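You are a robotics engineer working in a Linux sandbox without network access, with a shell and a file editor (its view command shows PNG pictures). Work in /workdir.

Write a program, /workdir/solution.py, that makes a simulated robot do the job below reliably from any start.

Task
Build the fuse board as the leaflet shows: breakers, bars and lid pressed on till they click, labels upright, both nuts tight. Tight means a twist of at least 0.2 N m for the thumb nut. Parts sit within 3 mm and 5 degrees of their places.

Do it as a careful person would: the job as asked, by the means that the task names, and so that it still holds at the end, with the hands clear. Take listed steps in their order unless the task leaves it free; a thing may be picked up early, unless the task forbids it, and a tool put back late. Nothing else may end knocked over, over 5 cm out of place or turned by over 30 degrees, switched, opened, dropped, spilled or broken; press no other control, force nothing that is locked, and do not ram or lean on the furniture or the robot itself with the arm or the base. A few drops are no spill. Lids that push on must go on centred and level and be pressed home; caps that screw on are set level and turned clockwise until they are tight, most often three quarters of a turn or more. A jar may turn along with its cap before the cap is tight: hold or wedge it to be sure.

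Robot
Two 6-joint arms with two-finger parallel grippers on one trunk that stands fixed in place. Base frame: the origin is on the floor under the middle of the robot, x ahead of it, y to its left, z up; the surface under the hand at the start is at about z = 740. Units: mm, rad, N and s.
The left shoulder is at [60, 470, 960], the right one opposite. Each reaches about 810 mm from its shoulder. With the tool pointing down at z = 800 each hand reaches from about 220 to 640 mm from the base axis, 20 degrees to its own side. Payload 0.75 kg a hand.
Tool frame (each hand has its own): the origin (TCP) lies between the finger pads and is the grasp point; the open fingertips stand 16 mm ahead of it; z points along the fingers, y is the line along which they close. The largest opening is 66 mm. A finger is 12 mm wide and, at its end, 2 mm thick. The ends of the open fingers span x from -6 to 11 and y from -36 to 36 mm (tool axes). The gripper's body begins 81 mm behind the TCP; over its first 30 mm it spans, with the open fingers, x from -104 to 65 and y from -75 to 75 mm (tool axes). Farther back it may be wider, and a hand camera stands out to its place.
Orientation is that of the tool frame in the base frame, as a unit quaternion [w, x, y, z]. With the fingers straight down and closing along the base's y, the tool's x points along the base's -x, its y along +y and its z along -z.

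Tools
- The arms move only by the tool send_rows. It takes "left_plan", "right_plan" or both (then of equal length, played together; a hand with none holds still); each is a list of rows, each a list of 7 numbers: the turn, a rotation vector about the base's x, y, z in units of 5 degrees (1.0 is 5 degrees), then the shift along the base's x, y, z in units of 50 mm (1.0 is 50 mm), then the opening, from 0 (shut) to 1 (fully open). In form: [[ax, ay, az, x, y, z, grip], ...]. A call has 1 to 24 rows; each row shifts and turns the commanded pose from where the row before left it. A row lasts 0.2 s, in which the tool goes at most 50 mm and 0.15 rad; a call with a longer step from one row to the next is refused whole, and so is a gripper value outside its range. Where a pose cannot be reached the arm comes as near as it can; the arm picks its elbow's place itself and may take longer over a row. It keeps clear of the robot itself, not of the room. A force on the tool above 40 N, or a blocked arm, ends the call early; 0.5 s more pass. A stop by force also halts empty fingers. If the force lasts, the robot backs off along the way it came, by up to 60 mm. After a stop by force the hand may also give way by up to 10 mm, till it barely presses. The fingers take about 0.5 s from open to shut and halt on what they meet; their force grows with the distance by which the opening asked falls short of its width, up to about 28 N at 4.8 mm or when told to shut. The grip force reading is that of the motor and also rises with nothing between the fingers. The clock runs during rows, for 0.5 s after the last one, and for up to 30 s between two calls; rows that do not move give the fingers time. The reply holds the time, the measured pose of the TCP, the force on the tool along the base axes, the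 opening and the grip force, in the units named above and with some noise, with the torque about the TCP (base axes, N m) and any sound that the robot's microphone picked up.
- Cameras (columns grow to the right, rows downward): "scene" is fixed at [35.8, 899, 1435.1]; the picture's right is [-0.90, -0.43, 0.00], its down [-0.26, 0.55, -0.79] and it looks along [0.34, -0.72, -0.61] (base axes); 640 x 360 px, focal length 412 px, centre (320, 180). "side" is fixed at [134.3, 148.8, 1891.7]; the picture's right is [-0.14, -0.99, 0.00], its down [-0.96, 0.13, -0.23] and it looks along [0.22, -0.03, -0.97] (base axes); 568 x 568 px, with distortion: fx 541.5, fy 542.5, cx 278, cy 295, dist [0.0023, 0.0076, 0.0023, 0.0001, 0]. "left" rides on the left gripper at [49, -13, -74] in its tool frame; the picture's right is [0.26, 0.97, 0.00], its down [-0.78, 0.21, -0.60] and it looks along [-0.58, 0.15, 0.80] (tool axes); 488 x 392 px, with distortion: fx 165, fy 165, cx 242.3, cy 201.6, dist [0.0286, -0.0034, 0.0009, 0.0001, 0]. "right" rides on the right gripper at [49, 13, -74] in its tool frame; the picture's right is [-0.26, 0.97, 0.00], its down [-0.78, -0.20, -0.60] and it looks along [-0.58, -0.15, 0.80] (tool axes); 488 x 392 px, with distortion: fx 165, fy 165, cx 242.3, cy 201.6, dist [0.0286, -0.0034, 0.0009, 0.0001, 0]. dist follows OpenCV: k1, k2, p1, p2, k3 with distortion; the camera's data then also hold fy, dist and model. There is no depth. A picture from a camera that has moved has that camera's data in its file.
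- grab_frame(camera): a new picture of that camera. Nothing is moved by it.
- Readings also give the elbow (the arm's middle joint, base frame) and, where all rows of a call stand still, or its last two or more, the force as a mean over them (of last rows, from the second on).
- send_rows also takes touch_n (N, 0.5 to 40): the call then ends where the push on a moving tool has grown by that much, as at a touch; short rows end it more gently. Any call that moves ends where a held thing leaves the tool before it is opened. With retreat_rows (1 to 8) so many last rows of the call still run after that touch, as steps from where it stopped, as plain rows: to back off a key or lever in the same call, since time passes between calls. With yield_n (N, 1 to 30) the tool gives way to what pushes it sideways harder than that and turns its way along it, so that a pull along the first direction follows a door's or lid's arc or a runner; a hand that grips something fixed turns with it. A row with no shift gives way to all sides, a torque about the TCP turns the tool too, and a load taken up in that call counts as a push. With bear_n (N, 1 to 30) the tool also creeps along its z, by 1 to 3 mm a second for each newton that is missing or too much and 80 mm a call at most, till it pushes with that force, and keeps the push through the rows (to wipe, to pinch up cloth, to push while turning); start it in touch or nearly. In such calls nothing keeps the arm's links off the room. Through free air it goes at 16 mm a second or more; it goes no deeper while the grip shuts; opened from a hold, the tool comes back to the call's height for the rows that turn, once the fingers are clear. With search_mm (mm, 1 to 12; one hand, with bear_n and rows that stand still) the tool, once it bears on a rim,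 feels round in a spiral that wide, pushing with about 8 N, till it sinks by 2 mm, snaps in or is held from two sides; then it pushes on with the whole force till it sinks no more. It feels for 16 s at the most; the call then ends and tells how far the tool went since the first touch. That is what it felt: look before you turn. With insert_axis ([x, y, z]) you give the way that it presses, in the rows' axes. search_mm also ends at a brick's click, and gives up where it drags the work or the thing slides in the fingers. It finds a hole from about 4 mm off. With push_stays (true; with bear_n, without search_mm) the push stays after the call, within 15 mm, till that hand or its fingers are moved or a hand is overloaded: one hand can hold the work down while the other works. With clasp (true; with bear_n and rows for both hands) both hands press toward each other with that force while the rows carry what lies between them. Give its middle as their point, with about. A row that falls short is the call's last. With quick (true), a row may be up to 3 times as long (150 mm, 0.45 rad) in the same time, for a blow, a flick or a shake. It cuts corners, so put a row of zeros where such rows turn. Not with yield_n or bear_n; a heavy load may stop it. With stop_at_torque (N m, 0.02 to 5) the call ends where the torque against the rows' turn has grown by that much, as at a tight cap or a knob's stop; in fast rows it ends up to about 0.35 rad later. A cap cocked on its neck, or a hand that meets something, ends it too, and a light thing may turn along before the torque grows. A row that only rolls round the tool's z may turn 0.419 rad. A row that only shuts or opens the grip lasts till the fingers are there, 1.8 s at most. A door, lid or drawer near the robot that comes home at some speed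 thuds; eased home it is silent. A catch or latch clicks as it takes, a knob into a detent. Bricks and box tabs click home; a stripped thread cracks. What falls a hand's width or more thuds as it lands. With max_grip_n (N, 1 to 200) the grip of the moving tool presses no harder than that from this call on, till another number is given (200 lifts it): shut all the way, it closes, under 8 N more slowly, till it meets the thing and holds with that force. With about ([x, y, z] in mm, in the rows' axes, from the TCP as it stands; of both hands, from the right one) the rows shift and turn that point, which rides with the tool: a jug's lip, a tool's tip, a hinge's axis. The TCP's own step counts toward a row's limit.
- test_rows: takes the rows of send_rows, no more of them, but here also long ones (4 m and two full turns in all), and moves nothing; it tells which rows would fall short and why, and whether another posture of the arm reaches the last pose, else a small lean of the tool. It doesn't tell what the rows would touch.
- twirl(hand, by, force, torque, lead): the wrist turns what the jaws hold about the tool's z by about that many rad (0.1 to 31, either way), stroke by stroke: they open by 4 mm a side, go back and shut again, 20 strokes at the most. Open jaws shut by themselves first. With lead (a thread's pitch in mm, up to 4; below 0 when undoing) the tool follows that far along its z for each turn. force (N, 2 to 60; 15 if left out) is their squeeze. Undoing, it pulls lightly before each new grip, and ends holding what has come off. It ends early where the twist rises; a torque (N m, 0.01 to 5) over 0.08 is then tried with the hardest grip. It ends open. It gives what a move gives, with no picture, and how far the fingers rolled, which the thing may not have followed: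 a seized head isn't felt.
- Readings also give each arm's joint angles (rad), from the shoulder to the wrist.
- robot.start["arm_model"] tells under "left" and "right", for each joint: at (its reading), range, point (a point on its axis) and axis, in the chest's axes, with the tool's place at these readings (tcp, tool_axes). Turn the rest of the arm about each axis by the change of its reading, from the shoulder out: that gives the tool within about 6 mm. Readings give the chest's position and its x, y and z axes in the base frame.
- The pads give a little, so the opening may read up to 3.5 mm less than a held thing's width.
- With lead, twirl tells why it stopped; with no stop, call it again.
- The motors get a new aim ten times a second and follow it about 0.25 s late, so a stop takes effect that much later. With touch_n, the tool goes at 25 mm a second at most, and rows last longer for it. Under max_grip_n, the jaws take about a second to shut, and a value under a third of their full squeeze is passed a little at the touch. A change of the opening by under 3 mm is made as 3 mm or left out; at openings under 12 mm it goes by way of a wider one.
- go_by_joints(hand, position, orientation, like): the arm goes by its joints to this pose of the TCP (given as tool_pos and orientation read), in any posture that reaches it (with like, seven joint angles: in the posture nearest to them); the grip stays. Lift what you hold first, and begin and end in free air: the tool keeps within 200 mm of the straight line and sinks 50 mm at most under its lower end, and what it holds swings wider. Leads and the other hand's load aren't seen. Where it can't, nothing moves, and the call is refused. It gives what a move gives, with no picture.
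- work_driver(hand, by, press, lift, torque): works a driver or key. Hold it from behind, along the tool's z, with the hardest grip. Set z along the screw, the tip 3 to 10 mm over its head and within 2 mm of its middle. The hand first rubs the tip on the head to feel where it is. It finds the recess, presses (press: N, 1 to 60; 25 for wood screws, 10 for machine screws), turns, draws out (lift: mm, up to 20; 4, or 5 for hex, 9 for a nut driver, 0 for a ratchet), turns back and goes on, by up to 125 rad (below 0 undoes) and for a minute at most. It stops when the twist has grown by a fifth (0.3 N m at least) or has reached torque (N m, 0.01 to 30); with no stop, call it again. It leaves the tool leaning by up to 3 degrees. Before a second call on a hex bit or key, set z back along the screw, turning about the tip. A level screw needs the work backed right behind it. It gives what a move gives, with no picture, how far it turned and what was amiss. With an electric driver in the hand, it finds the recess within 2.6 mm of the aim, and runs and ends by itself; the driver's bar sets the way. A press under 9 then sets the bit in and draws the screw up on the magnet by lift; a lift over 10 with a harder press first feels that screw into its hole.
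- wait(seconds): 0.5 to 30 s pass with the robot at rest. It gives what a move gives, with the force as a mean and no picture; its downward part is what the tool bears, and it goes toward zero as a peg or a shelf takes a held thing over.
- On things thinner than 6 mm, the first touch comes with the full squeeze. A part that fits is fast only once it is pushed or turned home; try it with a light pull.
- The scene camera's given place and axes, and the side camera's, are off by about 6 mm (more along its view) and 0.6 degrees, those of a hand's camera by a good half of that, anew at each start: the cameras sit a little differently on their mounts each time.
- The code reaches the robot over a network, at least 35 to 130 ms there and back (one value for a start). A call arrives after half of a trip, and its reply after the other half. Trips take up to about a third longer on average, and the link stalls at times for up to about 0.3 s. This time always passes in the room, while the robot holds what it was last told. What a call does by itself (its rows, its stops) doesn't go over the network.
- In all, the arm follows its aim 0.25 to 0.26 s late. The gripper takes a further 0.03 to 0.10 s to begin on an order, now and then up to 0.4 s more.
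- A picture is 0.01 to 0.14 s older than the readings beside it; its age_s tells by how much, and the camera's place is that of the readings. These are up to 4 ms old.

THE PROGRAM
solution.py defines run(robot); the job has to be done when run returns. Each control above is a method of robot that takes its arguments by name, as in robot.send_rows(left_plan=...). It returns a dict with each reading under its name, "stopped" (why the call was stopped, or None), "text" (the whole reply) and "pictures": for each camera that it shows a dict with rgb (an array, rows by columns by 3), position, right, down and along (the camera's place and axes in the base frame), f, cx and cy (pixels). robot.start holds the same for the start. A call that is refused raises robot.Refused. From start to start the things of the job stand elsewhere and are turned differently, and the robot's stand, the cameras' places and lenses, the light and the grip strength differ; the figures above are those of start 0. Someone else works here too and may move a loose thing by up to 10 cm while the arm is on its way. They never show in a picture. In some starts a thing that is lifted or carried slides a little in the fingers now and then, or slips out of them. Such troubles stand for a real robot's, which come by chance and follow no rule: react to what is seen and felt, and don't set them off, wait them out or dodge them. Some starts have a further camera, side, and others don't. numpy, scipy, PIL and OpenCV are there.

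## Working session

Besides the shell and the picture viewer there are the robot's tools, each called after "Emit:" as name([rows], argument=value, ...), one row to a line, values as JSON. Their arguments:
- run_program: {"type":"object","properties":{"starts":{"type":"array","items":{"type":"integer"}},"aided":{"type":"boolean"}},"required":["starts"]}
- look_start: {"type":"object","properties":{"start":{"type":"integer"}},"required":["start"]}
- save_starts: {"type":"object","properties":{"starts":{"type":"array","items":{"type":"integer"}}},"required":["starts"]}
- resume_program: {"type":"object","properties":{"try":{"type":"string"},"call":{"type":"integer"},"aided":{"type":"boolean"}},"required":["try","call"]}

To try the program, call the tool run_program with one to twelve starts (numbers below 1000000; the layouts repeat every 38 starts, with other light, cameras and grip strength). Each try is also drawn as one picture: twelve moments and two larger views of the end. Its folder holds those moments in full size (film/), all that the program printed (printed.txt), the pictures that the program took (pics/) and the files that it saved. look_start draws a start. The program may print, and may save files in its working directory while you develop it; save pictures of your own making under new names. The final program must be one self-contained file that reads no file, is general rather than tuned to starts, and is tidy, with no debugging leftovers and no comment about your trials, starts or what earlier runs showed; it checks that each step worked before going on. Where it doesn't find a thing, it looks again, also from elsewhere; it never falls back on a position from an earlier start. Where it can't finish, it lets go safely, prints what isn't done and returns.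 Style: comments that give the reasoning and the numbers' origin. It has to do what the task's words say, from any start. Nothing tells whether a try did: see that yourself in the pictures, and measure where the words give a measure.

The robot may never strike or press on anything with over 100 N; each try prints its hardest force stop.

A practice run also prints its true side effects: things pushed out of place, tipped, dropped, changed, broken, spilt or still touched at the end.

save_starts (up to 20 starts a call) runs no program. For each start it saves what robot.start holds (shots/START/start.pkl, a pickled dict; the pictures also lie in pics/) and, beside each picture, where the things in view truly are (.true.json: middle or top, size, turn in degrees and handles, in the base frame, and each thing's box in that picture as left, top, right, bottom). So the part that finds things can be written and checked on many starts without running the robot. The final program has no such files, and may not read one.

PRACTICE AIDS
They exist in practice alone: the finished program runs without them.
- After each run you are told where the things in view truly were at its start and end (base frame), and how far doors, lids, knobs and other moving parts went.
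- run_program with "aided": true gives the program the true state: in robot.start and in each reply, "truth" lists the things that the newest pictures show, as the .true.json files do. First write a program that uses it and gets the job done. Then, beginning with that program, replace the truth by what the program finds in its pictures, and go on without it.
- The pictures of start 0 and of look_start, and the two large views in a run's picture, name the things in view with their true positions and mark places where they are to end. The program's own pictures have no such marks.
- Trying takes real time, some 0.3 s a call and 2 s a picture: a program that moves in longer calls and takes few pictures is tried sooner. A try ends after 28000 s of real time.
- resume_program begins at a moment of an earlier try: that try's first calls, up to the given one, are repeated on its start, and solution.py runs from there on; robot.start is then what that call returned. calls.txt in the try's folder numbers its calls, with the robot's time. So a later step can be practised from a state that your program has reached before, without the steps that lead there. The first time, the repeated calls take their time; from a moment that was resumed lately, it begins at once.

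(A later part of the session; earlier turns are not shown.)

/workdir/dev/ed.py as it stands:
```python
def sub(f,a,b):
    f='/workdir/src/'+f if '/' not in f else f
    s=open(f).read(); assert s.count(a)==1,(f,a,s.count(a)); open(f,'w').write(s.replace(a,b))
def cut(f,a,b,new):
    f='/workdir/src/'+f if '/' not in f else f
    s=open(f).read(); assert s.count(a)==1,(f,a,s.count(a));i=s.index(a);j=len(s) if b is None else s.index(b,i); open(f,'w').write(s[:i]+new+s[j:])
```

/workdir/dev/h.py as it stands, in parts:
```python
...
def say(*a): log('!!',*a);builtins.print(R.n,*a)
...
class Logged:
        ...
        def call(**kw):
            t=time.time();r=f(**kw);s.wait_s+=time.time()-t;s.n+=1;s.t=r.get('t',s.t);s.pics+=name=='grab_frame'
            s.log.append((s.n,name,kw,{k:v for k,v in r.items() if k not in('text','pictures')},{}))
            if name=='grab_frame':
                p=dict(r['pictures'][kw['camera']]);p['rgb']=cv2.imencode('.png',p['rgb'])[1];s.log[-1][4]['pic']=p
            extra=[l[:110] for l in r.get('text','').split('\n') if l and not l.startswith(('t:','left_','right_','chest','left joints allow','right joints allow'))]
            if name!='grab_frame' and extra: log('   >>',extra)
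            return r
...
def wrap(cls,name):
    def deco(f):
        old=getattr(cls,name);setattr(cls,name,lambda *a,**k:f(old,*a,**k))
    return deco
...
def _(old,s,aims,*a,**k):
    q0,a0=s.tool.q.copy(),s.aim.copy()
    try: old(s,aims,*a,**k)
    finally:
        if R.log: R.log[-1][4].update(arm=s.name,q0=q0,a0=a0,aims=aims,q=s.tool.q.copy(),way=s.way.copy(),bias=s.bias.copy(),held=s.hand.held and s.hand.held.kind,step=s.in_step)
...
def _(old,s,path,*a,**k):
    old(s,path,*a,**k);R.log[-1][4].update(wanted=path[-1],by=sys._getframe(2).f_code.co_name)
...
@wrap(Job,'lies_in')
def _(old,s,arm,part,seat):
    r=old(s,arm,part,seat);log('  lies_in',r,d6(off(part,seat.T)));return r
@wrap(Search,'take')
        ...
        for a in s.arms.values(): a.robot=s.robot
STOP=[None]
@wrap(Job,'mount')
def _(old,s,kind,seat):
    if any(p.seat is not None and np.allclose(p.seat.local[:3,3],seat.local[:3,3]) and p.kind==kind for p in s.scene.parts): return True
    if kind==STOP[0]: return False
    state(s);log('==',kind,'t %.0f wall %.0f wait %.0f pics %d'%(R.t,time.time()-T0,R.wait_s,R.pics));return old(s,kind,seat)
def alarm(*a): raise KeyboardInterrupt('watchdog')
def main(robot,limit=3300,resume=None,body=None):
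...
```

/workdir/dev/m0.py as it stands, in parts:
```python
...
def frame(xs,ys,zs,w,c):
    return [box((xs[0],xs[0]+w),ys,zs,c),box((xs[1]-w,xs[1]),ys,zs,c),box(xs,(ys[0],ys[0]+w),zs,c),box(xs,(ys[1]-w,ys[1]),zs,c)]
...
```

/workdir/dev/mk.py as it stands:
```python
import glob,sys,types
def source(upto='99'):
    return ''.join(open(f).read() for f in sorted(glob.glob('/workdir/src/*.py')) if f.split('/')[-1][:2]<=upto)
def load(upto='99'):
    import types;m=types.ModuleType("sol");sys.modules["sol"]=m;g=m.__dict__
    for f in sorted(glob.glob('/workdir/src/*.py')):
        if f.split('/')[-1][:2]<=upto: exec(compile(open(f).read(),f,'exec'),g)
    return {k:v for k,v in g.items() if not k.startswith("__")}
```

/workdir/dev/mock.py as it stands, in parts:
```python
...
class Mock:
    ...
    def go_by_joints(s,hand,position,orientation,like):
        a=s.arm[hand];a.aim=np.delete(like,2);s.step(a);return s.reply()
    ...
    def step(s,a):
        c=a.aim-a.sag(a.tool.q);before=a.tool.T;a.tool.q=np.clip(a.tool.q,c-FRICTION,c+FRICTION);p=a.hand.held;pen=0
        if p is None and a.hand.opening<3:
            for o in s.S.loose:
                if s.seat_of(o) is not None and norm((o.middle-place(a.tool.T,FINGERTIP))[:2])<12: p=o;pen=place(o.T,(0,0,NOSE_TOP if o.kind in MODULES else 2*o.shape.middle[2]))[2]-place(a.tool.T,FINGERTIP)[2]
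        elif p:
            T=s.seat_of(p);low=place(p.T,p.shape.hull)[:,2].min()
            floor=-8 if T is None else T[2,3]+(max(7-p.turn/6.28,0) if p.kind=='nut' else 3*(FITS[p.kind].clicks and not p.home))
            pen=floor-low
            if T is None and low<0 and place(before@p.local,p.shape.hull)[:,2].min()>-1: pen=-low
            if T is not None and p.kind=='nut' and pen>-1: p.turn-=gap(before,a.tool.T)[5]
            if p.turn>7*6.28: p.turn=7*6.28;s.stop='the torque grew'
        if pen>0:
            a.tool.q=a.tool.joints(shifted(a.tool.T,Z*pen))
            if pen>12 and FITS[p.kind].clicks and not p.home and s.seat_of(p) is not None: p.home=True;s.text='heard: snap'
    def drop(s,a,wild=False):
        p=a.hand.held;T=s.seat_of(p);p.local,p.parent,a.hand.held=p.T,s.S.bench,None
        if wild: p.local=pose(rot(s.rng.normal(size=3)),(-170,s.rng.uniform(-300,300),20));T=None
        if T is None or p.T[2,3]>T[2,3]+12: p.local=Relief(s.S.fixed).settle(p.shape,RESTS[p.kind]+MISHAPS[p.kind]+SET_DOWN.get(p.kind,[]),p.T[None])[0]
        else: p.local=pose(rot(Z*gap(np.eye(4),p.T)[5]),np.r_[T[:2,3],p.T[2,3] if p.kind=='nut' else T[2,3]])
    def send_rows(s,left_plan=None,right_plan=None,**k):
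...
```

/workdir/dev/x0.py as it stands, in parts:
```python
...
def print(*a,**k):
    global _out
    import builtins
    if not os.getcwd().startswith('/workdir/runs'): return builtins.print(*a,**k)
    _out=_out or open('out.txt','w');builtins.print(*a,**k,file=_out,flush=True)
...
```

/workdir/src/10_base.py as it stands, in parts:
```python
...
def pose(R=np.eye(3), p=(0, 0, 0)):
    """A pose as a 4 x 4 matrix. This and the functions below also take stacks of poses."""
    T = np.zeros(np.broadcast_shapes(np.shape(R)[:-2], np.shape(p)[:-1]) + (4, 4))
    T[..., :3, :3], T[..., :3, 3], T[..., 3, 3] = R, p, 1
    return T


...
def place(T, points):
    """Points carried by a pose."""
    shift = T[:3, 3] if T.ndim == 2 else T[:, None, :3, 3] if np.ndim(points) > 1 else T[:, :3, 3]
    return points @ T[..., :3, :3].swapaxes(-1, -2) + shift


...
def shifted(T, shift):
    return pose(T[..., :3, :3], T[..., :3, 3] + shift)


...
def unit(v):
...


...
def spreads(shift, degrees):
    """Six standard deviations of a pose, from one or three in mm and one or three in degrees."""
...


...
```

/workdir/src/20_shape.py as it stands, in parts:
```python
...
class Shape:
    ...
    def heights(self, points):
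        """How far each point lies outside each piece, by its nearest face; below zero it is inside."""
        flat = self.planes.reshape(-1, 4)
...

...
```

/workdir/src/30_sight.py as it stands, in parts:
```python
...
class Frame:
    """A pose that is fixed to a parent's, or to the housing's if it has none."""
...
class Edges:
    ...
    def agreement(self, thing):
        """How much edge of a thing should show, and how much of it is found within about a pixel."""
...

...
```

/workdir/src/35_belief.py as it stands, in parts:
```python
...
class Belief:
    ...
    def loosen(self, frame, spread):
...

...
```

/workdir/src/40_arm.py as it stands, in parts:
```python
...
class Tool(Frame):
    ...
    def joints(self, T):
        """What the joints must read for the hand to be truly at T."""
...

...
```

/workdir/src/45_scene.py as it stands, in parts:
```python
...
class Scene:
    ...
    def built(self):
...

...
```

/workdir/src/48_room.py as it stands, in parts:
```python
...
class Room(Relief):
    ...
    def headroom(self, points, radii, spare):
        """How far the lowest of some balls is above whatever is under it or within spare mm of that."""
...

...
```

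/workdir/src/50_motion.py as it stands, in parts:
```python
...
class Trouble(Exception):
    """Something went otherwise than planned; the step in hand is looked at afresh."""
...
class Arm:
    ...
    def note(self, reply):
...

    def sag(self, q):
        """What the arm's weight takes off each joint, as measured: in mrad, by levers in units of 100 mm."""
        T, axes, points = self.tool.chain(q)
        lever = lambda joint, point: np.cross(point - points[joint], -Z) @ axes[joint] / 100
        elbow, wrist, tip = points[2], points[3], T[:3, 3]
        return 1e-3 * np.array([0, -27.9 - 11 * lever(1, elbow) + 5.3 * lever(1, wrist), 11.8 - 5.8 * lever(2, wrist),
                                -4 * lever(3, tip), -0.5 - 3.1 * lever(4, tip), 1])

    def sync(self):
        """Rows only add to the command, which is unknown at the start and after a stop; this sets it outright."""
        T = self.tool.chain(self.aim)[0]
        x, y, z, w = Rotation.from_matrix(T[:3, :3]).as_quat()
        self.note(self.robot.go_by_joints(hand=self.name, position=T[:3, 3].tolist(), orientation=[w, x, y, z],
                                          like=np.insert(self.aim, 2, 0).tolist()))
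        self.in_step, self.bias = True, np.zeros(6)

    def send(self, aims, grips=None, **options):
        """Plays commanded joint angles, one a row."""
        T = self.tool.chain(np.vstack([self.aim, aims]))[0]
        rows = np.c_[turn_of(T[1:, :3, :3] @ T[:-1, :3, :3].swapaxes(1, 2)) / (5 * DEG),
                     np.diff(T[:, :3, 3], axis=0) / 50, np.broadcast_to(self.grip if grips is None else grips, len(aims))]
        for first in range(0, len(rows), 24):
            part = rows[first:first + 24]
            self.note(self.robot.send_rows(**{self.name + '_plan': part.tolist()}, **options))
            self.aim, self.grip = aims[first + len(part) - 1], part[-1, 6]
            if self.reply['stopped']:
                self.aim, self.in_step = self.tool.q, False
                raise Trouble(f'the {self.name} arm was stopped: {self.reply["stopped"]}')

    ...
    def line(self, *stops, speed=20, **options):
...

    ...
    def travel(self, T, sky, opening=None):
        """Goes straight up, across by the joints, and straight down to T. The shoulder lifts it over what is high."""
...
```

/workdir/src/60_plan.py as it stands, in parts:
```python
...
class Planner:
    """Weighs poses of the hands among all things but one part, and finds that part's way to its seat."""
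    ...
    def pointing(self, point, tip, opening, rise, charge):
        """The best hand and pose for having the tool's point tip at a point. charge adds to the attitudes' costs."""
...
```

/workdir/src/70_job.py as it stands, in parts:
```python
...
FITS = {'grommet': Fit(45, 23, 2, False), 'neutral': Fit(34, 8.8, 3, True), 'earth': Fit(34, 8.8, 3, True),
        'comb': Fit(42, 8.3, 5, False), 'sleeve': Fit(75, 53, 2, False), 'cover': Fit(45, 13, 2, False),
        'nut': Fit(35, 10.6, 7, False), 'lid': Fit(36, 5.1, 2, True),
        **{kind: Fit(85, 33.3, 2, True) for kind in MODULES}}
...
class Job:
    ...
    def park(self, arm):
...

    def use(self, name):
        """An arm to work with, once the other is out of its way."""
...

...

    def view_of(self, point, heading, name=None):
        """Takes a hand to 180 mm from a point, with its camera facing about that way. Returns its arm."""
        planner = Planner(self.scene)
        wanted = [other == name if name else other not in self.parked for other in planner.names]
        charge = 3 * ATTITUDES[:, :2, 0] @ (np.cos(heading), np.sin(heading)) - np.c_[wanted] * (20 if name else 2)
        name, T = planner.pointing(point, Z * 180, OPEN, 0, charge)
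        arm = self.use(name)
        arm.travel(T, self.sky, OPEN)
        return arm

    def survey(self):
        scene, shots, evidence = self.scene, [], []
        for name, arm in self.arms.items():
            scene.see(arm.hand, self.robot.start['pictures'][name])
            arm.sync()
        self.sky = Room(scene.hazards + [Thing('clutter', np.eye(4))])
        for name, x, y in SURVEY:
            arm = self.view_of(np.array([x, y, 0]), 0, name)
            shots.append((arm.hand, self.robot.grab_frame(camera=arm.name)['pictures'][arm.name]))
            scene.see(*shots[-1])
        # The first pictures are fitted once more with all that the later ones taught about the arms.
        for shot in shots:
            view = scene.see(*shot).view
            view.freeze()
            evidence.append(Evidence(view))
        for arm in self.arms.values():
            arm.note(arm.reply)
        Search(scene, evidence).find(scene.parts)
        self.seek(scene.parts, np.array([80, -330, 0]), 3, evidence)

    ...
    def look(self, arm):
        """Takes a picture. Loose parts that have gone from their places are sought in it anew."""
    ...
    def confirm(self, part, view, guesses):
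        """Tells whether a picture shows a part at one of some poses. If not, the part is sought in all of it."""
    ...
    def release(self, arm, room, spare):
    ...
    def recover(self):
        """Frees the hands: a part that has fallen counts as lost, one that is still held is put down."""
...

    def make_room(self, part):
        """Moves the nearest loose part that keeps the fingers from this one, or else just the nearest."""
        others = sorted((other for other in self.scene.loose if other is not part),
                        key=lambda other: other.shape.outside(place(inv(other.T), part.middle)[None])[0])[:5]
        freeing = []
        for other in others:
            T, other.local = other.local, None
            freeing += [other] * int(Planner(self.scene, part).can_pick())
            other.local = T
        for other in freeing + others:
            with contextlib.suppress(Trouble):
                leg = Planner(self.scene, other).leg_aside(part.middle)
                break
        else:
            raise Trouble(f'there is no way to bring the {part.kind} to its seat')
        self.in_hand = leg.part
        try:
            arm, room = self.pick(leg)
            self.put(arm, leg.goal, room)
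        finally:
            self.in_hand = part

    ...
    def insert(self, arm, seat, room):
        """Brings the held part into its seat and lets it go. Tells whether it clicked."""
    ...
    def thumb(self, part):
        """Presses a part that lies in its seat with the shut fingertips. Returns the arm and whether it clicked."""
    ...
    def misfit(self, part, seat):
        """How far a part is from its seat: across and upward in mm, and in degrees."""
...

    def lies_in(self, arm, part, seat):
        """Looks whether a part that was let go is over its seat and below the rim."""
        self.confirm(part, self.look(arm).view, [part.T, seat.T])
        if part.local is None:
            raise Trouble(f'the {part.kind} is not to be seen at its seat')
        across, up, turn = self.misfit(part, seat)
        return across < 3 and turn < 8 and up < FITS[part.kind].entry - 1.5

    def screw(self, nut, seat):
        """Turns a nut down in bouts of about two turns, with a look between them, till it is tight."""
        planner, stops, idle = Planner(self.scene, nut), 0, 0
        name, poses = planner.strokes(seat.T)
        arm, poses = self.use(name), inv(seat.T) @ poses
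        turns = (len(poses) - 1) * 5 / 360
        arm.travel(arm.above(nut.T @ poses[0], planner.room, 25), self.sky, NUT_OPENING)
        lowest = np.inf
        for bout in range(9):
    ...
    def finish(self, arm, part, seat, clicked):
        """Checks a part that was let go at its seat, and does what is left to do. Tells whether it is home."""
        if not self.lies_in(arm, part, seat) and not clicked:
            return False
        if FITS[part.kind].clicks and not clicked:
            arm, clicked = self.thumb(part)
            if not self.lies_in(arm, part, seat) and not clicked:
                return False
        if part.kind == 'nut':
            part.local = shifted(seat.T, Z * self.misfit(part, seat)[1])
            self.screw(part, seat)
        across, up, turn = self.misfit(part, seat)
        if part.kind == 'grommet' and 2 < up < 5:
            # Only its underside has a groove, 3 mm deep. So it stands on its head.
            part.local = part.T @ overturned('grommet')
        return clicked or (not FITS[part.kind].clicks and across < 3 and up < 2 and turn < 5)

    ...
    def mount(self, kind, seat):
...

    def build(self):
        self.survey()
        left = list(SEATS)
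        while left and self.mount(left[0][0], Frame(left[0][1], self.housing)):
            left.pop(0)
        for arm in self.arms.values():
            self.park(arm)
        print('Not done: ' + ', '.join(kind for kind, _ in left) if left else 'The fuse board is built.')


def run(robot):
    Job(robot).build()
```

```bash
cd /workdir; cat src/47_find.py
```

```text
# ---------------------------------------------------------------- finding the parts

# How far a paint's hue strays, as a share of its brightness. Metals mirror their surroundings.
STRAY = np.array([{'mat': .02, 'smoke': .03, 'wood': .04, 'white': .03, 'grey': .03, 'steel': .04, 'brass': .09,
                   'copper': .09}.get(name, .06) for name in PAINT], np.float32)
# The least and most brightness of a face that looks up and of one that doesn't, as shares of its paint's.
SHADES = np.log([[{'brass': (.4, 1.7), 'copper': (.55, 1.5), 'mat': (.55, 1.2), 'smoke': (.8, 1.15),
                   'black': (.4, 1.7)}.get(name, (.68, 1.3)) for name in PAINT],
                 [{'brass': (.3, 1.3), 'smoke': (.65, 1.05), 'black': (.25, 1.2)}.get(name, (.3, .95))
                  for name in PAINT]]).astype(np.float32)
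# The ways in which a part can rest on the flat, as turns from upright.
UPRIGHT, ON_SIDE, ON_BACK = [np.eye(3)], [rot(X * np.pi / 2), rot(X * -np.pi / 2)], [rot(X * np.pi)]
ON_END = [rot(Y * np.pi / 2), rot(Y * -np.pi / 2)]
RESTS = {'grommet': UPRIGHT + ON_END[:1], 'neutral': UPRIGHT + ON_END[:1], 'earth': UPRIGHT + ON_END[:1],
         'sleeve': UPRIGHT + ON_SIDE[:1], 'nut': UPRIGHT, 'cover': UPRIGHT, 'lid': UPRIGHT,
         'comb': UPRIGHT + ON_END[1:] + [rot(Y * 54 * DEG)], **{kind: UPRIGHT + ON_SIDE for kind in MODULES}}
# And those that a part only comes to by a fall.
MISHAPS = {'grommet': ON_SIDE[:1], 'neutral': ON_SIDE[:1] + ON_BACK, 'earth': ON_SIDE[:1] + ON_BACK, 'sleeve': [],
           'nut': ON_SIDE[:1], 'cover': [], 'lid': ON_END[:1], 'comb': ON_BACK, **{kind: ON_END for kind in MODULES}}
# The paint by which each kind is first picked out.
TELLTALE = {'grommet': 'black', 'neutral': 'blue', 'earth': 'green', 'sleeve': 'black', 'nut': 'brass',
            'comb': 'copper', 'cover': 'white', 'lid': 'smoke', **{k: sort[1] for k, sort in MODULES.items()}}
# Poses that look much like a part's true one: a module turned about, the comb off by a tooth, the lid off along.
HALF_TURN = pose(rot(Z * np.pi))
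LOOK_ALIKES = {'comb': [pose(p=Y * y) for y in (-18, 18)], 'lid': [pose(p=Y * y) for y in (-10, 10)],
               **{kind: [HALF_TURN] for kind in MODULES if kind != 'blank'}}
# The large and plain come first, so that a small part isn't seen in a piece or a shadow of another.
TIERS = (['cover'], ['main', 'trip', 'orange', 'blue', 'green'], ['blank'], ['comb', 'neutral', 'earth'], ['nut'],
         ['grommet', 'sleeve'], ['lid'])


class Relief:
    """The height of the table and of some things on it, on a grid of 1 mm that reaches from trunk to leaflet."""

    def __init__(self, things):
        self.corner = np.array([-440, -640])
        self.map = np.full((760, 1320), MAT[2][0], np.float32)
        pieces = [place(thing.T, corners) for thing in things
                  for corners, solid in zip(thing.shape.corners, thing.shape.solid) if solid]
        for corners in sorted(pieces, key=lambda corners: corners[:, 2].max()):
            outline = cv2.convexHull(((corners[:, :2] - self.corner)[:, ::-1] * 16).astype(np.int32))
            cv2.fillConvexPoly(self.map, outline, corners[:, 2].max(), cv2.LINE_4, 4)

    def cells(self, points):
        return tuple(np.clip(points[..., k] - self.corner[k] + 0.5, 0, self.map.shape[k] - 1).astype(np.int32)
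                     for k in (0, 1))

    def under(self, points):
        return self.map[self.cells(points)]

    def level(self, shape, poses):
        return np.ptp(self.under(place(poses, shape.skin)), axis=-1) < 1

    def settle(self, shape, rests, poses):
        """Poses let down till the shape touches. On level ground it also falls into the nearest way of resting."""
        ups = np.array(rests)[:, 2]
        up = np.einsum('kij,kj->ki', poses[:, :3, :3], ups[(poses[:, 2, :3] @ ups.T).argmax(1)])
        turn = unit(np.cross(up, Z)) * (np.arccos(np.clip(up[:, 2], -1, 1)) * self.level(shape, poses))[:, None]
        poses = nudged(poses @ pose(p=shape.middle), np.c_[0 * turn, turn]) @ pose(p=-shape.middle)
        points = place(poses, shape.skin)
        return shifted(poses, Z * (self.under(points) - points[..., 2]).max(-1)[:, None])


def pixel_worth(depth):
    """A close view tells more than a far one, but far less than its many pixels would have it."""
    return np.minimum(depth / 250, 1) ** 1.5


class Evidence:
    """For every second pixel of a view: the log likelihood of each paint, on a face that looks up or not."""

    def __init__(self, view):
        self.view, self.layers = view, {}
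        grid = np.stack(np.meshgrid(np.arange(0, view.width, 2), np.arange(0, view.height, 2)), -1)
        self.columns, self.slopes = grid.shape[1], view.slopes(grid)
        self.pixels = view.image[::2, ::2].reshape(-1, 3)
        self.burnt = (view.raw[::2, ::2].max(2) > 245).ravel()
        self.likely = np.stack([self.likelihood(paint, k) for k, paint in enumerate(RGB)], 1)
        # What lies beyond the known things may have any colour, and so may a nut's side, which mirrors the ground.
        self.likely[:, [COLOUR['none'], COLOUR['mirror']]] = -1
        self.bare = self.likely[:, COLOUR['smoke']].copy()
        # The lid lets half of the light through.
        self.over_wood = self.likelihood(RGB[COLOUR['smoke']] + (RGB[COLOUR['wood']] - RGB[COLOUR['mat']]) / 2,
                                         COLOUR['smoke'])

    def likelihood(self, paint, k):
        along, bright = self.pixels @ unit(paint), norm(self.pixels, axis=1)
        stray = (STRAY[k] + 0.1 * self.burnt).astype(np.float32)
        hue = (bright ** 2 - along ** 2) / (2.5 + stray * bright) ** 2
        shade = np.log((along + 1) / norm(paint))
        low, high = SHADES[:, k, :1], SHADES[:, k, 1:]
        beyond = (np.maximum(low - shade, 0) + np.maximum(shade - high, 0)) / 0.15
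        # A paint that strays further claims each colour less. A few pixels fit nothing: glints, print, edges.
        return np.log(np.exp(-0.5 * (hue + beyond ** 2)) * (0.04 / stray) + 0.04)

    def layer(self, thing, T):
        """The pixels that a thing covers at a pose in the camera's frame, with its depth and paint at each."""
        depth, who, colour, normal = trace([(thing, T)], self.slopes)
        hit = np.flatnonzero(who == 0)
        return hit, depth[hit], colour[hit] + len(RGB) * (normal[hit] @ self.view.T[2, :3] < 0.7)

    def explain(self, things):
        """Notes the depth of the known things and how well their paints fit, pixel by pixel."""
        count = len(self.slopes)
        self.depth, paint = np.full(count, np.inf, np.float32), np.zeros(count, int)
        for thing, T in self.view.cast_of(things):
            if thing not in self.layers or np.abs(self.layers[thing][0] - T).max() > 0.002:
                self.layers[thing] = T, *self.layer(thing, T)
            _, hit, depth, paints = self.layers[thing]
            nearer = depth < self.depth[hit]
            self.depth[hit[nearer]], paint[hit[nearer]] = depth[nearer], paints[nearer]
            if thing.kind == 'table':
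                self.likely[:, COLOUR['smoke']] = np.where(paint == COLOUR['wood'], self.over_wood, self.bare)
        self.fits = self.likely.reshape(-1, count)[paint, np.arange(count)]

    def judge(self, thing):
        """How much better the picture is explained with a part than without, and the area that it shows; then
        both for its telltale paint alone."""
        hit, depth, paints = self.layer(thing, inv(self.view.T) @ thing.T)
        worth = 4 * pixel_worth(depth) * (depth < self.depth[hit] + 1)
        better = worth * (self.likely.reshape(-1, len(self.fits))[paints, hit] - self.fits[hit])
        telling = paints % len(RGB) == COLOUR[TELLTALE[thing.kind]]
        return better.sum(), worth.sum(), better @ telling, worth @ telling

    def weigh(self, shape, poses):
        """The same for a shape at many poses, roughly: from the spots on its faces."""
        T = (inv(self.view.T) @ poses).astype(np.float32)
        gain, shown = np.zeros((2, len(T)))
        middle = place(T, shape.middle)
        reach = shape.radius * self.view.f[0] / np.maximum(middle[:, 2], 1)
        some = np.flatnonzero((middle[:, 2] > 10) & self.view.shows(self.view.pixels(middle), -1.5 * reach))
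        T, turns = T[some], T[some, :3, :3].swapaxes(1, 2)
        spots = shape.spots.astype(np.float32) @ turns + T[:, None, :3, 3]
        slant = -dot(shape.facing.astype(np.float32) @ turns, spots)
        which, spot = np.nonzero((slant > 0) & (spots[..., 2] > 10))
        spots, slant = spots[which, spot], slant[which, spot]
        pixels = self.view.pixels(spots)
        inside = self.view.shows(pixels, 1.5)
        u, v = (pixels / 2 + 0.5).astype(int).T * inside
        index = v * self.columns + u
        area = (shape.areas[spot] * slant * self.view.f[0] ** 2 / spots[:, 2] ** 3
                * (inside & (spots[:, 2] < self.depth[index] + 3)))
        aside = (poses[some, 2, :3] @ shape.facing.T)[which, spot] < 0.7
        better = self.likely[aside.astype(int), shape.tints[spot], index] - self.fits[index]
        worth = area * pixel_worth(spots[:, 2])
        gain[some], shown[some] = np.bincount(which, worth * better, len(T)), np.bincount(which, worth, len(T))
        return gain, shown

    def seeds(self, colour, count):
        """Rays through pixels that this paint fits better than the known things do, and where they meet those."""
        better = self.likely[:, COLOUR[colour]].max(0) - self.fits
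        better = cv2.erode(better.reshape(-1, self.columns), np.ones((2, 2))).ravel()
        some = np.flatnonzero((better > 1) & np.isfinite(self.depth) & (self.depth > 95))
        some = dice.permutation(some)[:count]
        rays = np.c_[self.slopes[some], np.ones(len(some))] @ self.view.T[:3, :3].T
        return rays, self.view.T[2, 3] + rays[:, 2] * self.depth[some]


class Search:
    """Seeks parts in some views by their paint, among the things that are known."""

    def __init__(self, scene, evidence, fallen=False):
        self.scene, self.evidence, self.relief = scene, evidence, Relief(scene.built)
        self.rests = {kind: RESTS[kind] + MISHAPS[kind] * fallen for kind in RESTS}

    def explain(self, things):
        for e in self.evidence:
            e.explain(things)

    def weigh(self, kind, poses):
        return sum(np.array(e.weigh(SHAPES[kind], poses)) for e in self.evidence)

    def judge(self, thing):
        return sum(np.array(e.judge(thing)) for e in self.evidence)

    def trials(self, kind, count):
        """Resting poses that put a spot of the kind's telltale paint on a pixel of that paint."""
        shape, poses = SHAPES[kind], [np.zeros((0, 4, 4))]
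        marks = shape.spots[shape.tints == COLOUR[TELLTALE[kind]]]
        for e in self.evidence:
            rays, grounds = e.seeds(TELLTALE[kind], count)
            if not len(rays):
                continue
            rays, grounds = (np.repeat(a, min(count // len(a), 30), 0) for a in (rays, grounds))
            R = spin(2, dice.uniform(0, 7, len(rays))) @ dice.choice(self.rests[kind], len(rays))
            T = pose(R, Z * (np.clip(grounds, -8, 80) - (R @ shape.hull.T)[:, 2].min(1))[:, None])
            mark, eye = place(T, dice.choice(marks, len(rays))[:, None])[:, 0], e.view.T[:3, 3]
            poses.append(shifted(T, eye + rays * ((mark[:, 2] - eye[2]) / rays[:, 2])[:, None] - mark))
        poses = np.vstack(poses)
        x, y, _ = place(poses, shape.middle).T
        return poses[(x > TABLE[0][0] - 10) & (x < 170) & (y > TABLE[1][0]) & (y < TABLE[1][1])]

    def polish(self, kind, poses):
        """The resting pose near the given ones that explains the pictures best."""
        shape, rests = SHAPES[kind], self.rests[kind]
        centre, back = pose(p=shape.middle), pose(p=-shape.middle)

        def settle(middles):
            return self.relief.settle(shape, rests, middles @ back) @ centre

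        def score(middles):
            # Of two poses that fit alike, the one that tips less is the likelier.
            gain, shown = self.weigh(kind, middles @ back)
            return gain - 0.15 * shown * np.arccos(np.clip(middles[:, 2, :3] @ np.array(rests)[:, 2].T, -1, 1)).min(1)

        tip, step = min(10, 300 / shape.radius), 3 + shape.radius / 15
        middles = climb(score, settle(poses @ centre), spreads((step, step, 0), (tip, tip, 14)), 3, 10, 14, settle)
        return climb(score, middles[:30], spreads((2.5, 2.5, 0), (tip, tip, 5)), 4, 5, 20, settle)[0] @ back

    def offers(self, kind, places):
        """Poses for a part of this kind at so many likely places."""
        shape, found = SHAPES[kind], []
        poses = self.trials(kind, 2000 // (len(self.evidence) + 1) + 400)
        if len(poses):
            poses = poses[np.argsort(-self.weigh(kind, poses)[0])]
        for _ in range(places):
            if not len(poses):
                break
            near = norm(place(poses - poses[0], shape.middle), axis=1) < max(0.55 * shape.radius, 24)
            # Each way of resting is tried by itself, or the first to fit well would crowd out a better one.
            rest = (poses[:, 2, :3] @ np.array(self.rests[kind])[:, 2].T).argmax(1)
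            found += [Thing(kind, self.polish(kind, poses[near & (rest == k)][:40])) for k in np.unique(rest[near])]
            poses = poses[~near]
        return found

    def mark(self, thing):
        """How good a find is, or zero if it is none. A clean fit counts for more than a wide one."""
        gain, shown, telling, painted = self.judge(thing)
        if gain < max(0.5 * shown, 100) or telling < 0.3 * painted or self.overlaps(thing.shape, thing.T):
            return 0
        return gain * np.sqrt(gain / shown)

    def overlaps(self, shape, T):
        """Whether a shape at T would reach deep into another thing."""
        core = place(T, shape.middle + 0.6 * (shape.spots - shape.middle))
        return any((thing.shape.outside(place(inv(thing.T), core)) < 0).mean() > 0.15 for thing in self.scene.things)

    def take(self, part, T, least):
        """Puts a part at a pose found by its paint and makes that exact by its edges, if those are there."""
        belief, level = self.scene.belief, self.relief.level(part.shape, T)
        part.local, part.parent = T, self.scene.bench
        for _ in range(3):
            belief.admit(part, spreads((3, 3, 0.3), (0.5, 0.5, 5)) if level else spreads(3, 8))
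            edges = belief.fit([e.view for e in self.evidence], self.scene.things, [part], 8, 4)
            # The edges also fit where the part is taken for its look-alike; the paint tells them apart.
            poses = [part.T] + [part.T @ slip for slip in LOOK_ALIKES.get(part.kind, [])]
            gains = [self.judge(Thing(part.kind, T))[0] for T in poses]
            if not np.argmax(gains):
                break
            part.local = poses[np.argmax(gains)]
        belief.loosen(part, spreads((1, 1, 0.4), (1, 1, 2)) * (1 if level else 2))
        shown, matched = sum(e.agreement(part) for e in edges)
        if matched < (2 * least - 0.7 if part.kind == 'lid' else least) * (shown + 5):
            part.local = None
        return part.local is not None

    def find(self, parts):
        """Places those of the lost parts that the pictures show."""
        # A true find mostly shows over 0.6 of its edges, a false one under 0.5. Less is put up with at last.
        for kinds, least in itertools.product(TIERS, (0.6, 0.52, 0.4)):
            waiting = [part for part in parts if part.kind in kinds and part.local is None]
            if not waiting:
                continue
            self.explain(self.scene.things)
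            offers = []
            for kind in sorted({part.kind for part in waiting}):
                offers += self.offers(kind, 1 + sum(TELLTALE[part.kind] == TELLTALE[kind] for part in waiting))
            for mark, offer in sorted(((self.mark(o), o) for o in offers), key=lambda entry: -entry[0]):
                part = next((part for part in waiting if part.kind == offer.kind and part.local is None), None)
                if part and mark and self.mark(offer) > 0.5 * mark and self.take(part, offer.T, least):
                    self.explain(self.scene.things)
```

```bash
cd /workdir; cat dev/ed.py; cat > /tmp/e1.py <<'EOF'
from ed import *
f='/workdir/src/70_job.py'
cut(f,'    def lies_in(self','    def screw(self','''    def lies_in(self, arm, part, seat, clicked):
        """Looks whether a part that was let go is over its seat and below the rim."""
        edges = self.look(arm)
        shown, matched = edges.agreement(part)
        if matched < 0.55 * shown + 3:
            T = part.T
            self.confirm(part, edges.view, [T, seat.T])
            if part.local is None and clicked:
                part.local = T
        if part.local is None:
            raise Trouble(f'the {part.kind} is not to be seen at its seat')
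        if not clicked and part.kind != 'nut' and self.misfit(part, seat)[1] > 1:
            # A picture from above tells little of heights.
            self.belief.loosen(part, spreads((0, 0, 1.5), 0))
            self.look(self.view_aslant(part.middle, arm.name))
        across, up, turn = self.misfit(part, seat)
        return across < 3 and turn < 8 and up < FITS[part.kind].entry - 1.5

''')
sub(f,'''        if not self.lies_in(arm, part, seat) and not clicked:
            return False
        if FITS[part.kind].clicks and not clicked:
            arm, clicked = self.thumb(part)
            if not self.lies_in(arm, part, seat) and not clicked:
                return False
''','''        if not self.lies_in(arm, part, seat, clicked) and not clicked:
            return False
        if FITS[part.kind].clicks and not clicked:
            arm, clicked = self.thumb(part)
            if not self.lies_in(arm, part, seat, clicked) and not clicked:
                return False
''')
sub(f,"part.kind == 'grommet' and 2 < up < 5","part.kind == 'grommet' and 1.8 < up < 5")
sub(f,"across < 3 and up < 2 and turn < 5)","across < 3 and up <= 1.8 and turn < 5)")
cut(f,'    def view_of(self','    def survey(self','''    def view_from(self, point, sight, charge, name=None):
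        """Takes a hand, the named one if it can, to where a point lies at sight in its frame. Returns its arm."""
        planner = Planner(self.scene)
        wanted = [other == name if name else other not in self.parked for other in planner.names]
        name, T = planner.pointing(point, sight, OPEN, 0, charge - np.c_[wanted] * (20 if name else 2))
        arm = self.use(name)
        arm.travel(T, self.sky, OPEN)
        return arm

    def view_of(self, point, heading, name=None):
        """A view from 180 mm above, with the camera facing about that way."""
        return self.view_from(point, Z * 180, 3 * ATTITUDES[:, :2, 0] @ (np.cos(heading), np.sin(heading)), name)

    def view_aslant(self, point, name):
        """A close view between the open fingers, about 50 degrees off the vertical."""
        sight = np.array([-35, 0, 55])
        return self.view_from(point, sight, 25 * np.abs(ATTITUDES[:, 2] @ unit(sight) + 0.65), name)

''')
cut(f,'    def build(self','def run(robot)','''    def build(self):
        left = list(SEATS)
        try:
            self.survey()
            while left and self.mount(left[0][0], Frame(left[0][1], self.housing)):
                left.pop(0)
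        except Trouble as trouble:
            print(trouble)
        for arm in self.arms.values():
            with contextlib.suppress(Trouble):
                self.let_go(arm)
                self.park(arm)
        print('Not done: ' + ', '.join(kind for kind, _ in left) if left else 'The fuse board is built.')


''')
sub(f,'''    def make_room(self, part):''','''    def let_go(self, arm):
        """Lowers a part that could not be put down properly onto whatever is under it."""
        part = arm.hand.held
        if part:
            room = Planner(self.scene, part).room
            arm.line(shifted(arm.tool.T, -Z * room.headroom(place(part.T, part.shape.skin), 0, 0)), speed=9)
            self.release(arm, room, PLAY + 4)

    def make_room(self, part):''')
f='/workdir/src/50_motion.py'
sub(f,'''    def sag(self, q):''','''    def call(self, control, **arguments):
        try:
            self.note(getattr(self.robot, control)(**arguments))
        except self.robot.Refused as refusal:
            raise Trouble(f'{control} was refused: {refusal}')

    def sag(self, q):''')
sub(f,'''        self.note(self.robot.go_by_joints(hand=self.name, position=T[:3, 3].tolist(), orientation=[w, x, y, z],
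                                          like=np.insert(self.aim, 2, 0).tolist()))''','''        self.call('go_by_joints', hand=self.name, position=T[:3, 3].tolist(), orientation=[w, x, y, z],
                  like=np.insert(self.aim, 2, 0).tolist())''')
sub(f,"self.note(self.robot.send_rows(**{self.name + '_plan': part.tolist()}, **options))","self.call('send_rows', **{self.name + '_plan': part.tolist()}, **options)")
f='/workdir/dev/h.py'
sub(f,"def _(old,s,arm,part,seat):\n    r=old(s,arm,part,seat);","def _(old,s,arm,part,seat,c):\n    r=old(s,arm,part,seat,c);")
sub(f,"R.wait_s,R.pics));return old(s,kind,seat)","R.wait_s,R.pics));TRY[0]=0\n    try: return old(s,kind,seat)\n    except Skip: say('SKIPPED',kind);s.recover();return True")
sub(f,"STOP=[None]","STOP=[None];TRY=[0];MOST=[99]\nclass Skip(Exception): pass\n@wrap(Job,'advance')\ndef _(old,s,*a):\n    TRY[0]+=1\n    if TRY[0]>MOST[0]: raise Skip()\n    return old(s,*a)")
f='/workdir/dev/mock.py'
sub(f,"            a.tool.q=a.tool.joints(shifted(a.tool.T,Z*pen))\n","""            T=shifted(a.tool.T,Z*pen)
            if getattr(s,'touch',0) or pen>3:
                T=pose(T[:3,:3],np.r_[place(before,PADS)[:2]-(T[:3,:3]@PADS)[:2],T[2,3]]) if p.kind=='nut' else before
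            a.tool.q=a.tool.joints(T)
""")
sub(f,"p.home=True;s.text='heard: snap'\n","p.home=True;s.text='heard: snap';a.tool.q=a.tool.joints(shifted(a.tool.T,-Z*3))\n        s.touch=pen>0\n")
sub(f,"RESTS[p.kind]+MISHAPS[p.kind]+SET_DOWN.get(p.kind,[])","RESTS[p.kind]+MISHAPS[p.kind]+SET_DOWN.get(p.kind,[])+(ON_BACK+ON_SIDE if p.kind in('grommet','nut','sleeve') else [])")
EOF
PYTHONPATH=dev python /tmp/e1.py && cd dev && (OMP_NUM_THREADS=1 timeout 560 python mock.py 0 > /tmp/a.txt 2>&1 & OMP_NUM_THREADS=1 timeout 560 python mock.py 16 1 > /tmp/b.txt 2>&1; wait; cat /tmp/a.txt; echo; cat /tmp/b.txt)
```

```text
def sub(f,a,b):
    f='/workdir/src/'+f if '/' not in f else f
    s=open(f).read(); assert s.count(a)==1,(f,a,s.count(a)); open(f,'w').write(s.replace(a,b))
def cut(f,a,b,new):
    f='/workdir/src/'+f if '/' not in f else f
    s=open(f).read(); assert s.count(a)==1,(f,a,s.count(a));i=s.index(a);j=len(s) if b is None else s.index(b,i); open(f,'w').write(s[:i]+new+s[j:])
891 Not done: nut, lid
891 end t 1176 wall 205 wait 108 pics 172

119 earth: the earth is not where it was
251 orange: the left arm was stopped: the held thing left the tool
307 blue: the blue is not where it was
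415 comb: the left arm was stopped: the held thing left the tool
469 sleeve: the left arm was stopped: the held thing left the tool
482 sleeve: the sleeve is not where it was
525 cover: the left arm was stopped: the held thing left the tool
577 cover: no cover is to be seen
627 cover: no cover is to be seen
680 cover: no cover is to be seen
731 cover: no cover is to be seen
781 cover: no cover is to be seen
830 cover: no cover is to be seen
843   File "/workdir/src/35_belief.py", line 90, in fit
    edges = [Edges(view, things, sought) for view in views]
             ~~~~~^^^^^^^^^^^^^^^^^^^^^^
  File "/workdir/src/30_sight.py", line 188, in __init__
    trace(cast, np.vstack([slopes, slopes - aside, slopes + aside])))
    ~~~~~^^^^^^^^^^^^^^^^^^^^^^^^^^^^^^^^^^^^^^^^^^^^^^^^^^^^^^^^^^^
  File "/workdir/src/30_sight.py", line 152, in trace
    face, enter = entry.argmax(1), entry.max(1)
                                   ~~~~~~~~~^^^
    return umr_maximum(a, axis, None, out, keepdims, initial, where)
  File "/workdir/dev/h.py", line 114, in alarm
    def alarm(*a): raise KeyboardInterrupt('watchdog')
                   ^^^^^^^^^^^^^^^^^^^^^^^^^^^^^^^^^^^
KeyboardInterrupt: watchdog

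843 end t 1257 wall 551 wait 145 pics 238
```

```bash
cd /workdir; grep -n "==" /tmp/mock0/out.txt | cut -c1-100; awk '/== nut/{c++} c>=1' /tmp/mock0/out.txt | grep -v "line err" | cut -c1-190 | head -90
```

```text
3:  20 == grommet t 17 wall 20 wait 4 pics 8
20:  39 == grommet t 42 wall 30 wait 9 pics 12
48:  75 == grommet t 93 wall 42 wait 16 pics 19
112: 149 == neutral t 182 wall 64 wait 29 pics 34
130: 167 == earth t 204 wall 68 wait 32 pics 38
159: 200 == main t 246 wall 74 wait 35 pics 44
189: 233 == trip t 284 wall 83 wait 40 pics 50
219: 267 == orange t 330 wall 91 wait 44 pics 56
248: 300 == blue t 374 wall 98 wait 48 pics 62
277: 334 == blue t 421 wall 106 wait 51 pics 68
306: 367 == green t 465 wall 113 wait 54 pics 74
325: 385 == green t 484 wall 117 wait 56 pics 78
344: 402 == blank t 497 wall 120 wait 58 pics 82
373: 432 == comb t 531 wall 128 wait 62 pics 88
389: 448 == sleeve t 546 wall 134 wait 66 pics 92
406: 466 == sleeve t 567 wall 140 wait 70 pics 96
423: 483 == cover t 586 wall 144 wait 72 pics 100
440: 501 == nut t 606 wall 148 wait 75 pics 104
500: 633 == nut t 818 wall 162 wait 83 pics 116
 501 == nut t 606 wall 148 wait 75 pics 104
 501  pick nut right cost 18 at [-220.4 -316.    13.2] tilt 39 w 25 pad [ 0.   0.  10.5] lean 32 > 8 to [-210.3 -108.3    0. ] False
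 504    look r fixed 0.72 hand [-0.   0.  -0.1] nut 77/80 moved [-0.   0.   0.3][1.9 0.  2.5] 
 504     take nut True [-220.5 -316.    13.5] 78/79 gain 780/360 [-0.  -0.   0.1][ 1.6 -0.1  2. ]
 507     holds 24.999999999999904 0
 507   put
 509    look r fixed 0.73 hand [0.1 0.1 0. ] nut 80/82 moved [ 0.2  0.3 -0.3][-0.   0.2  1.7] 
 513  pick nut left cost 9 at [-210.3 -108.2    8.2] tilt 0 w 25 pad [ 0.   0.  10.5] lean 15 > 15 to [ -0.  122.   69.4] True
 517    look l fixed 0.68 hand [-0.  -0.1  0. ] nut 90/93 moved [-0.1 -0.2 -0.2][-0.8  2.1 -3.4] 
 517     take nut True [-210.5 -108.4    8. ] 90/93 gain 736/306 [-0.1 -0.  -0. ][-0.   0.1 -2.1]
 520     holds 24.999999999999904 0
 524    look l fixed 0.74 hand [-0.  -0.  -0.2] nut 72/74 moved [-0.  -0.3  0.3][-1.7 -0.9 -0.6]  part [-0.  -0.3 35.2][-1.7 -0.9 -0.6]
 526    look l fixed 0.72 hand [ 0. -0.  0.] nut 74/75 moved [ 0. -0.  0.][-0.1 -0.  -0.4]  part [ 0.1  0.2 18.5][-0.1 -0.1 -0.4]
 529     press 5 F [0, 0, 0] z 88.6  part [-0.  0.  7.][ 0.5  0.6 -0.1]
 532   inserted False
 533    look l fixed 0.76 hand [-0.  -0.  -0.1] nut 79/83 moved [ 0.  0. -0.][-0.5 -0.3 -0.2] 
 533   lies_in True [0. 0. 7.][ 0.   0.2 -0.3]
 533   screw
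 535    look l fixed 0.76 hand [-0.   0.1  0.1] nut 95/99 moved [-0.   0.   0.1][-0.  -0.   0.2] 
 540     twist True 240 deg lean 7 err [ 0.  -0.  -0.3] M [0 0 0] 24.599999999999905
 547     twist True 240 deg lean 7 err [ 0.1 -0.1 -0.5] M [0 0 0] 24.599999999999905
 554     twist True 240 deg lean 7 err [ 0.1 -0.1 -0.4] M [0 0 0] 24.599999999999905
 558    look l fixed 0.66 hand [0.  0.1 0.1] nut 89/93 moved [0.  0.1 0. ][-0.1 -0.   0. ] 
 565     twist True 240 deg lean 7 err [ 0.1 -0.  -0.2] M [0 0 0] 24.799999999999905
 572     twist True 240 deg lean 7 err [ 0.1 -0.1 -0.2] M [0 0 0] 24.599999999999905
 579     twist True 240 deg lean 7 err [ 0.1 -0.1 -0.2] M [0 0 0] 24.599999999999905
 583    look l fixed 0.66 hand [0. 0. 0.] nut 88/92 moved [0.1 0.1 0. ][-0.1  0.  -0.1] 
 590     twist True 240 deg lean 7 err [ 0.1 -0.  -0.1] M [0 0 0] 24.799999999999905
 597     twist True 240 deg lean 7 err [ 0.1 -0.1 -0.1] M [0 0 0] 24.599999999999905
 604     twist True 240 deg lean 7 err [ 0.1 -0.1 -0.1] M [0 0 0] 24.599999999999905
 608    look l fixed 0.66 hand [ 0.  0. -0.] nut 88/92 moved [ 0.1  0.2 -0.1][-0.2 -0.  -0.1] 
 615     twist True 240 deg lean 7 err [ 0.1 -0.  -0. ] M [0 0 0] 24.799999999999905
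 620     twist False 240 deg lean 7 err [ 5.  -2.9 -0. ] M [0 0 0] 24.599999999999905
 624    look l fixed 0.72 hand [-0.  -0.1 -0. ] nut 96/100 moved [0.  0.1 0.2][ 0.1 -0.1  0. ] 
 629     twist False 240 deg lean 7 err [5.2 2.7 0.1] M [0 0 0] 24.799999999999905
 633    look l fixed 0.75 hand [-0.  0.  0.] nut 95/100 moved [-0.   0.1  0.4][ 0.   0.1 -0.5] 
 633 == nut t 818 wall 162 wait 83 pics 116
 633  pick nut right cost 10 at [ -20.1 -412.3    3.5] tilt 51 w 25 pad [ 0.   0.  10.5] lean 13 > 38 to [   0.  -122.    69.4] True
 636    look r fixed 0.81 hand [0.  0.1 0. ] nut 90/95 moved [ 0.1 -0.1  0.3][ 0.3 -1.6  0.4] 
 636     take nut True [ -20.  -412.4    3.9] 90/95 gain 875/375 [ 0. -0.  0.][ 0.  -0.5  0.4]
 639     holds 25.399999999999903 0
 642    look r fixed 0.67 hand [ 0.1 -0.1 -0.1] nut 77/98 moved [-2.3 -0.9  1.6][-0.6 -1.1 -0.7]  part [-2.2 -0.8 36.5][-0.6 -1.1 -0.7]
 644    look r fixed 0.63 hand [ 0.   0.1 -0.1] nut 75/81 moved [ 0.   0.2 -0.1][-0.4  0.3 -0.2]  part [ 0.   0.2 18.4][-0.4  0.3 -0.2]
 647     press 5 F [0, 0, 0] z 76.8  part [-2.5 -3.  -3.4][-0.8  0.7 -0.2]
 650   inserted False
 651    look r fixed 0.68 hand [-0.   0.  -0.1] nut 79/103 moved [ 0.1  0.2 11.9][0.5 0.1 0.8] 
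 651   lies_in False [-2.4 -2.8  8.5][-0.3  0.8  0.6]
 651  pick nut right cost 9 at [  -2.3 -124.8   78.9] tilt 1 w 25 pad [ 0.   0.  10.5] lean 22 > 23 to [   0.  -122.    69.4] True
 654    look r fixed 0.77 hand [-0.  -0.   0.1] nut 94/99 moved [-0.  -0.3  2.6][0.3 1.  1.2] 
 654     take nut True [  -2.4 -125.    81.7] 94/99 gain 701/306 [-0.   0.   0.1][0.2 0.2 0.4]
 657     holds 24.799999999999905 0
 659    look r fixed 0.72 hand [ 0. -0. -0.] nut 69/79 moved [ 0.  -0.  -0.2][ 0.3 -0.2  3.6]  part [-0.2  0.3 34.3][ 0.3 -0.2  3.6]
 661    look r fixed 0.71 hand [-0.  0. -0.] nut 72/81 moved [-0.1  0.  -0.1][-0.3 -0.3  2.2]  part [ 0.  -0.1 18. ][-0.3 -0.3  2.1]
 664     press 5 F [0, 0, 0] z 78.5  part [-2.4 -2.6 -3.1][-0.8  0.7  0. ]
 667   inserted False
 668    look r fixed 0.74 hand [ 0.   0.  -0.1] nut 80/100 moved [-0.7 -0.  11.3][-0.   2.7  0.9] 
 668   lies_in False [-3.  -2.6  8.3][-0.8  3.4  1. ]
 668  pick nut right cost 9 at [  -3.  -124.6   78.7] tilt 4 w 25 pad [ 0.   0.  10.5] lean 26 > 30 to [   0.  -122.    69.4] True
 671    look r fixed 0.74 hand [-0.1  0.   0. ] nut 93/97 moved [ 0.4 -0.2  3. ][-0.  -0.1 -4.9] 
 671     take nut True [  -2.6 -124.7   81.7] 89/92 gain 694/303 [ 0.   0.1 -0. ][ 0.5 -0.1 -4.9]
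 674     holds 25.199999999999903 0
 678    look r fixed 0.66 hand [ 0.1 -0.   0. ] nut 79/86 moved [ 0.1  0.1 -0.4][ 1.1 -0.2 -0.1]  part [ 0.2  0.1 34. ][ 1.  -0.2 -0.1]
 680    look r fixed 0.64 hand [ 0. -0.  0.] nut 79/86 moved [ 0.  0. -0.][ 0.5 -0.1 -0. ]  part [ 0.  -0.  18.1][ 0.5 -0.1 -0. ]
 683     press 5 F [0, 0, 0] z 77.8  part [-2.9 -2.5 -3. ][-0.8  0.8  0.1]
 686   inserted False
 687    look r fixed 0.68 hand [ 0.  0. -0.] nut 82/99 moved [-0.5  0.3 10.9][0.9 1.8 0.2] 
 687   lies_in False [-3.4 -2.2  7.9][0.2 2.6 0.3]
 687  pick nut right cost 9 at [  -3.3 -124.2   78.3] tilt 3 w 25 pad [ 0.   0.  10.5] lean 28 > 30 to [   0.  -122.    69.4] True
 690    look r fixed 0.74 hand [-0.1 -0.   0. ] nut 85/92 moved [ 0.  -0.3  3.6][ 0.2  1.3 -3.7] 
 690     take nut True [  -3.5 -124.4   82. ] 88/93 gain 685/303 [-0.2  0.1  0.1][ 0.8  2.2 -4.9]
 693     holds 25.399999999999903 0
 697    look r fixed 0.66 hand [0.1 0.  0. ] nut 72/88 moved [ 0.4  0.1 -0.5][ 0.8 -1.2 -2.3]  part [ 0.5  0.1 33.8][ 0.7 -1.2 -2.3]
 699    look r fixed 0.64 hand [0. 0. 0.] nut 75/92 moved [ 0.   0.2 -0.1][ 1.4 -0.8 -0.3]  part [ 0.1  0.2 17.9][ 1.4 -0.8 -0.3]
 702     press 5 F [0, 0, 0] z 77.0  part [-4.  -3.4 -4.1][-1.1  1.1  0.2]
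 705   inserted False
 706    look r fixed 0.70 hand [-0.   0.  -0.1] nut 71/102 moved [-0.7  0.1 11.9][1.1 2.  0.1] 
 706   lies_in False [-4.7 -3.2  7.8][0.  3.2 0.3]
 706  pick nut right cost 9 at [  -4.7 -125.2   78.2] tilt 3 w 25 pad [ 0.   0.  10.5] lean 27 > 30 to [   0.  -122.    69.4] True
 709    look r fixed 0.74 hand [-0.  0.  0.] nut 86/92 moved [ 0.2 -0.1  3.3][ 0.1  0.4 -1.5] 
 709     take nut True [  -4.6 -125.4   81.8] 87/92 gain 685/303 [-0.1 -0.1  0.4][-0.6  1.  -5.7]
 712     holds 24.9999999999999 0
 716    look r fixed 0.66 hand [ 0. -0.  0.] nut 82/88 moved [ 0.3 -0.  -0.6][ 0.5  0.6 -4.1]  part [ 0.3 -0.  33.7][ 0.5  0.6 -4.1]
 718    look r fixed 0.62 hand [ 0. -0. -0.] nut 76/81 moved [0.1 0.  0. ][ 0.2 -0.4 -1. ]  part [ 0.1 -0.  18. ][ 0.2 -0.4 -1. ]
 721     press 5 F [0, 0, 0] z 78.0  part [-3.9 -3.3 -2.8][-1.   1.1  0.2]
 724   inserted False
 725    look r fixed 0.69 hand [ 0.   0.  -0.1] nut 84/99 moved [-0.5  0.3 11. ][ 1.2  1.4 -0.5] 
 725   lies_in False [-4.4 -3.   8.2][ 0.2  2.5 -0.3]
 725  pick nut right cost 9 at [  -4.4 -125.    78.6] tilt 3 w 25 pad [0.  0.  5.5] lean 20 > 23 to [   0.  -122.    69.4] True
 728    look r fixed 0.75 hand [-0.  -0.   0.1] nut 92/106 moved [ 0.9 -0.   4. ][ 0.8 -0.5  2. ] 
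 728     take nut True [  -3.4 -125.    83. ] 93/106 gain 691/322 [0.1 0.1 0.4][ 0.8 -0.1  2.1]
```

```bash
cd /workdir; cat > solution.py <<'EOF'
import sys;sys.path.insert(0,'/workdir/dev')
import h
def run(robot):
    h.MOST[0]=6
    h.main(robot,1800)
EOF
```

```text
(no output)
```

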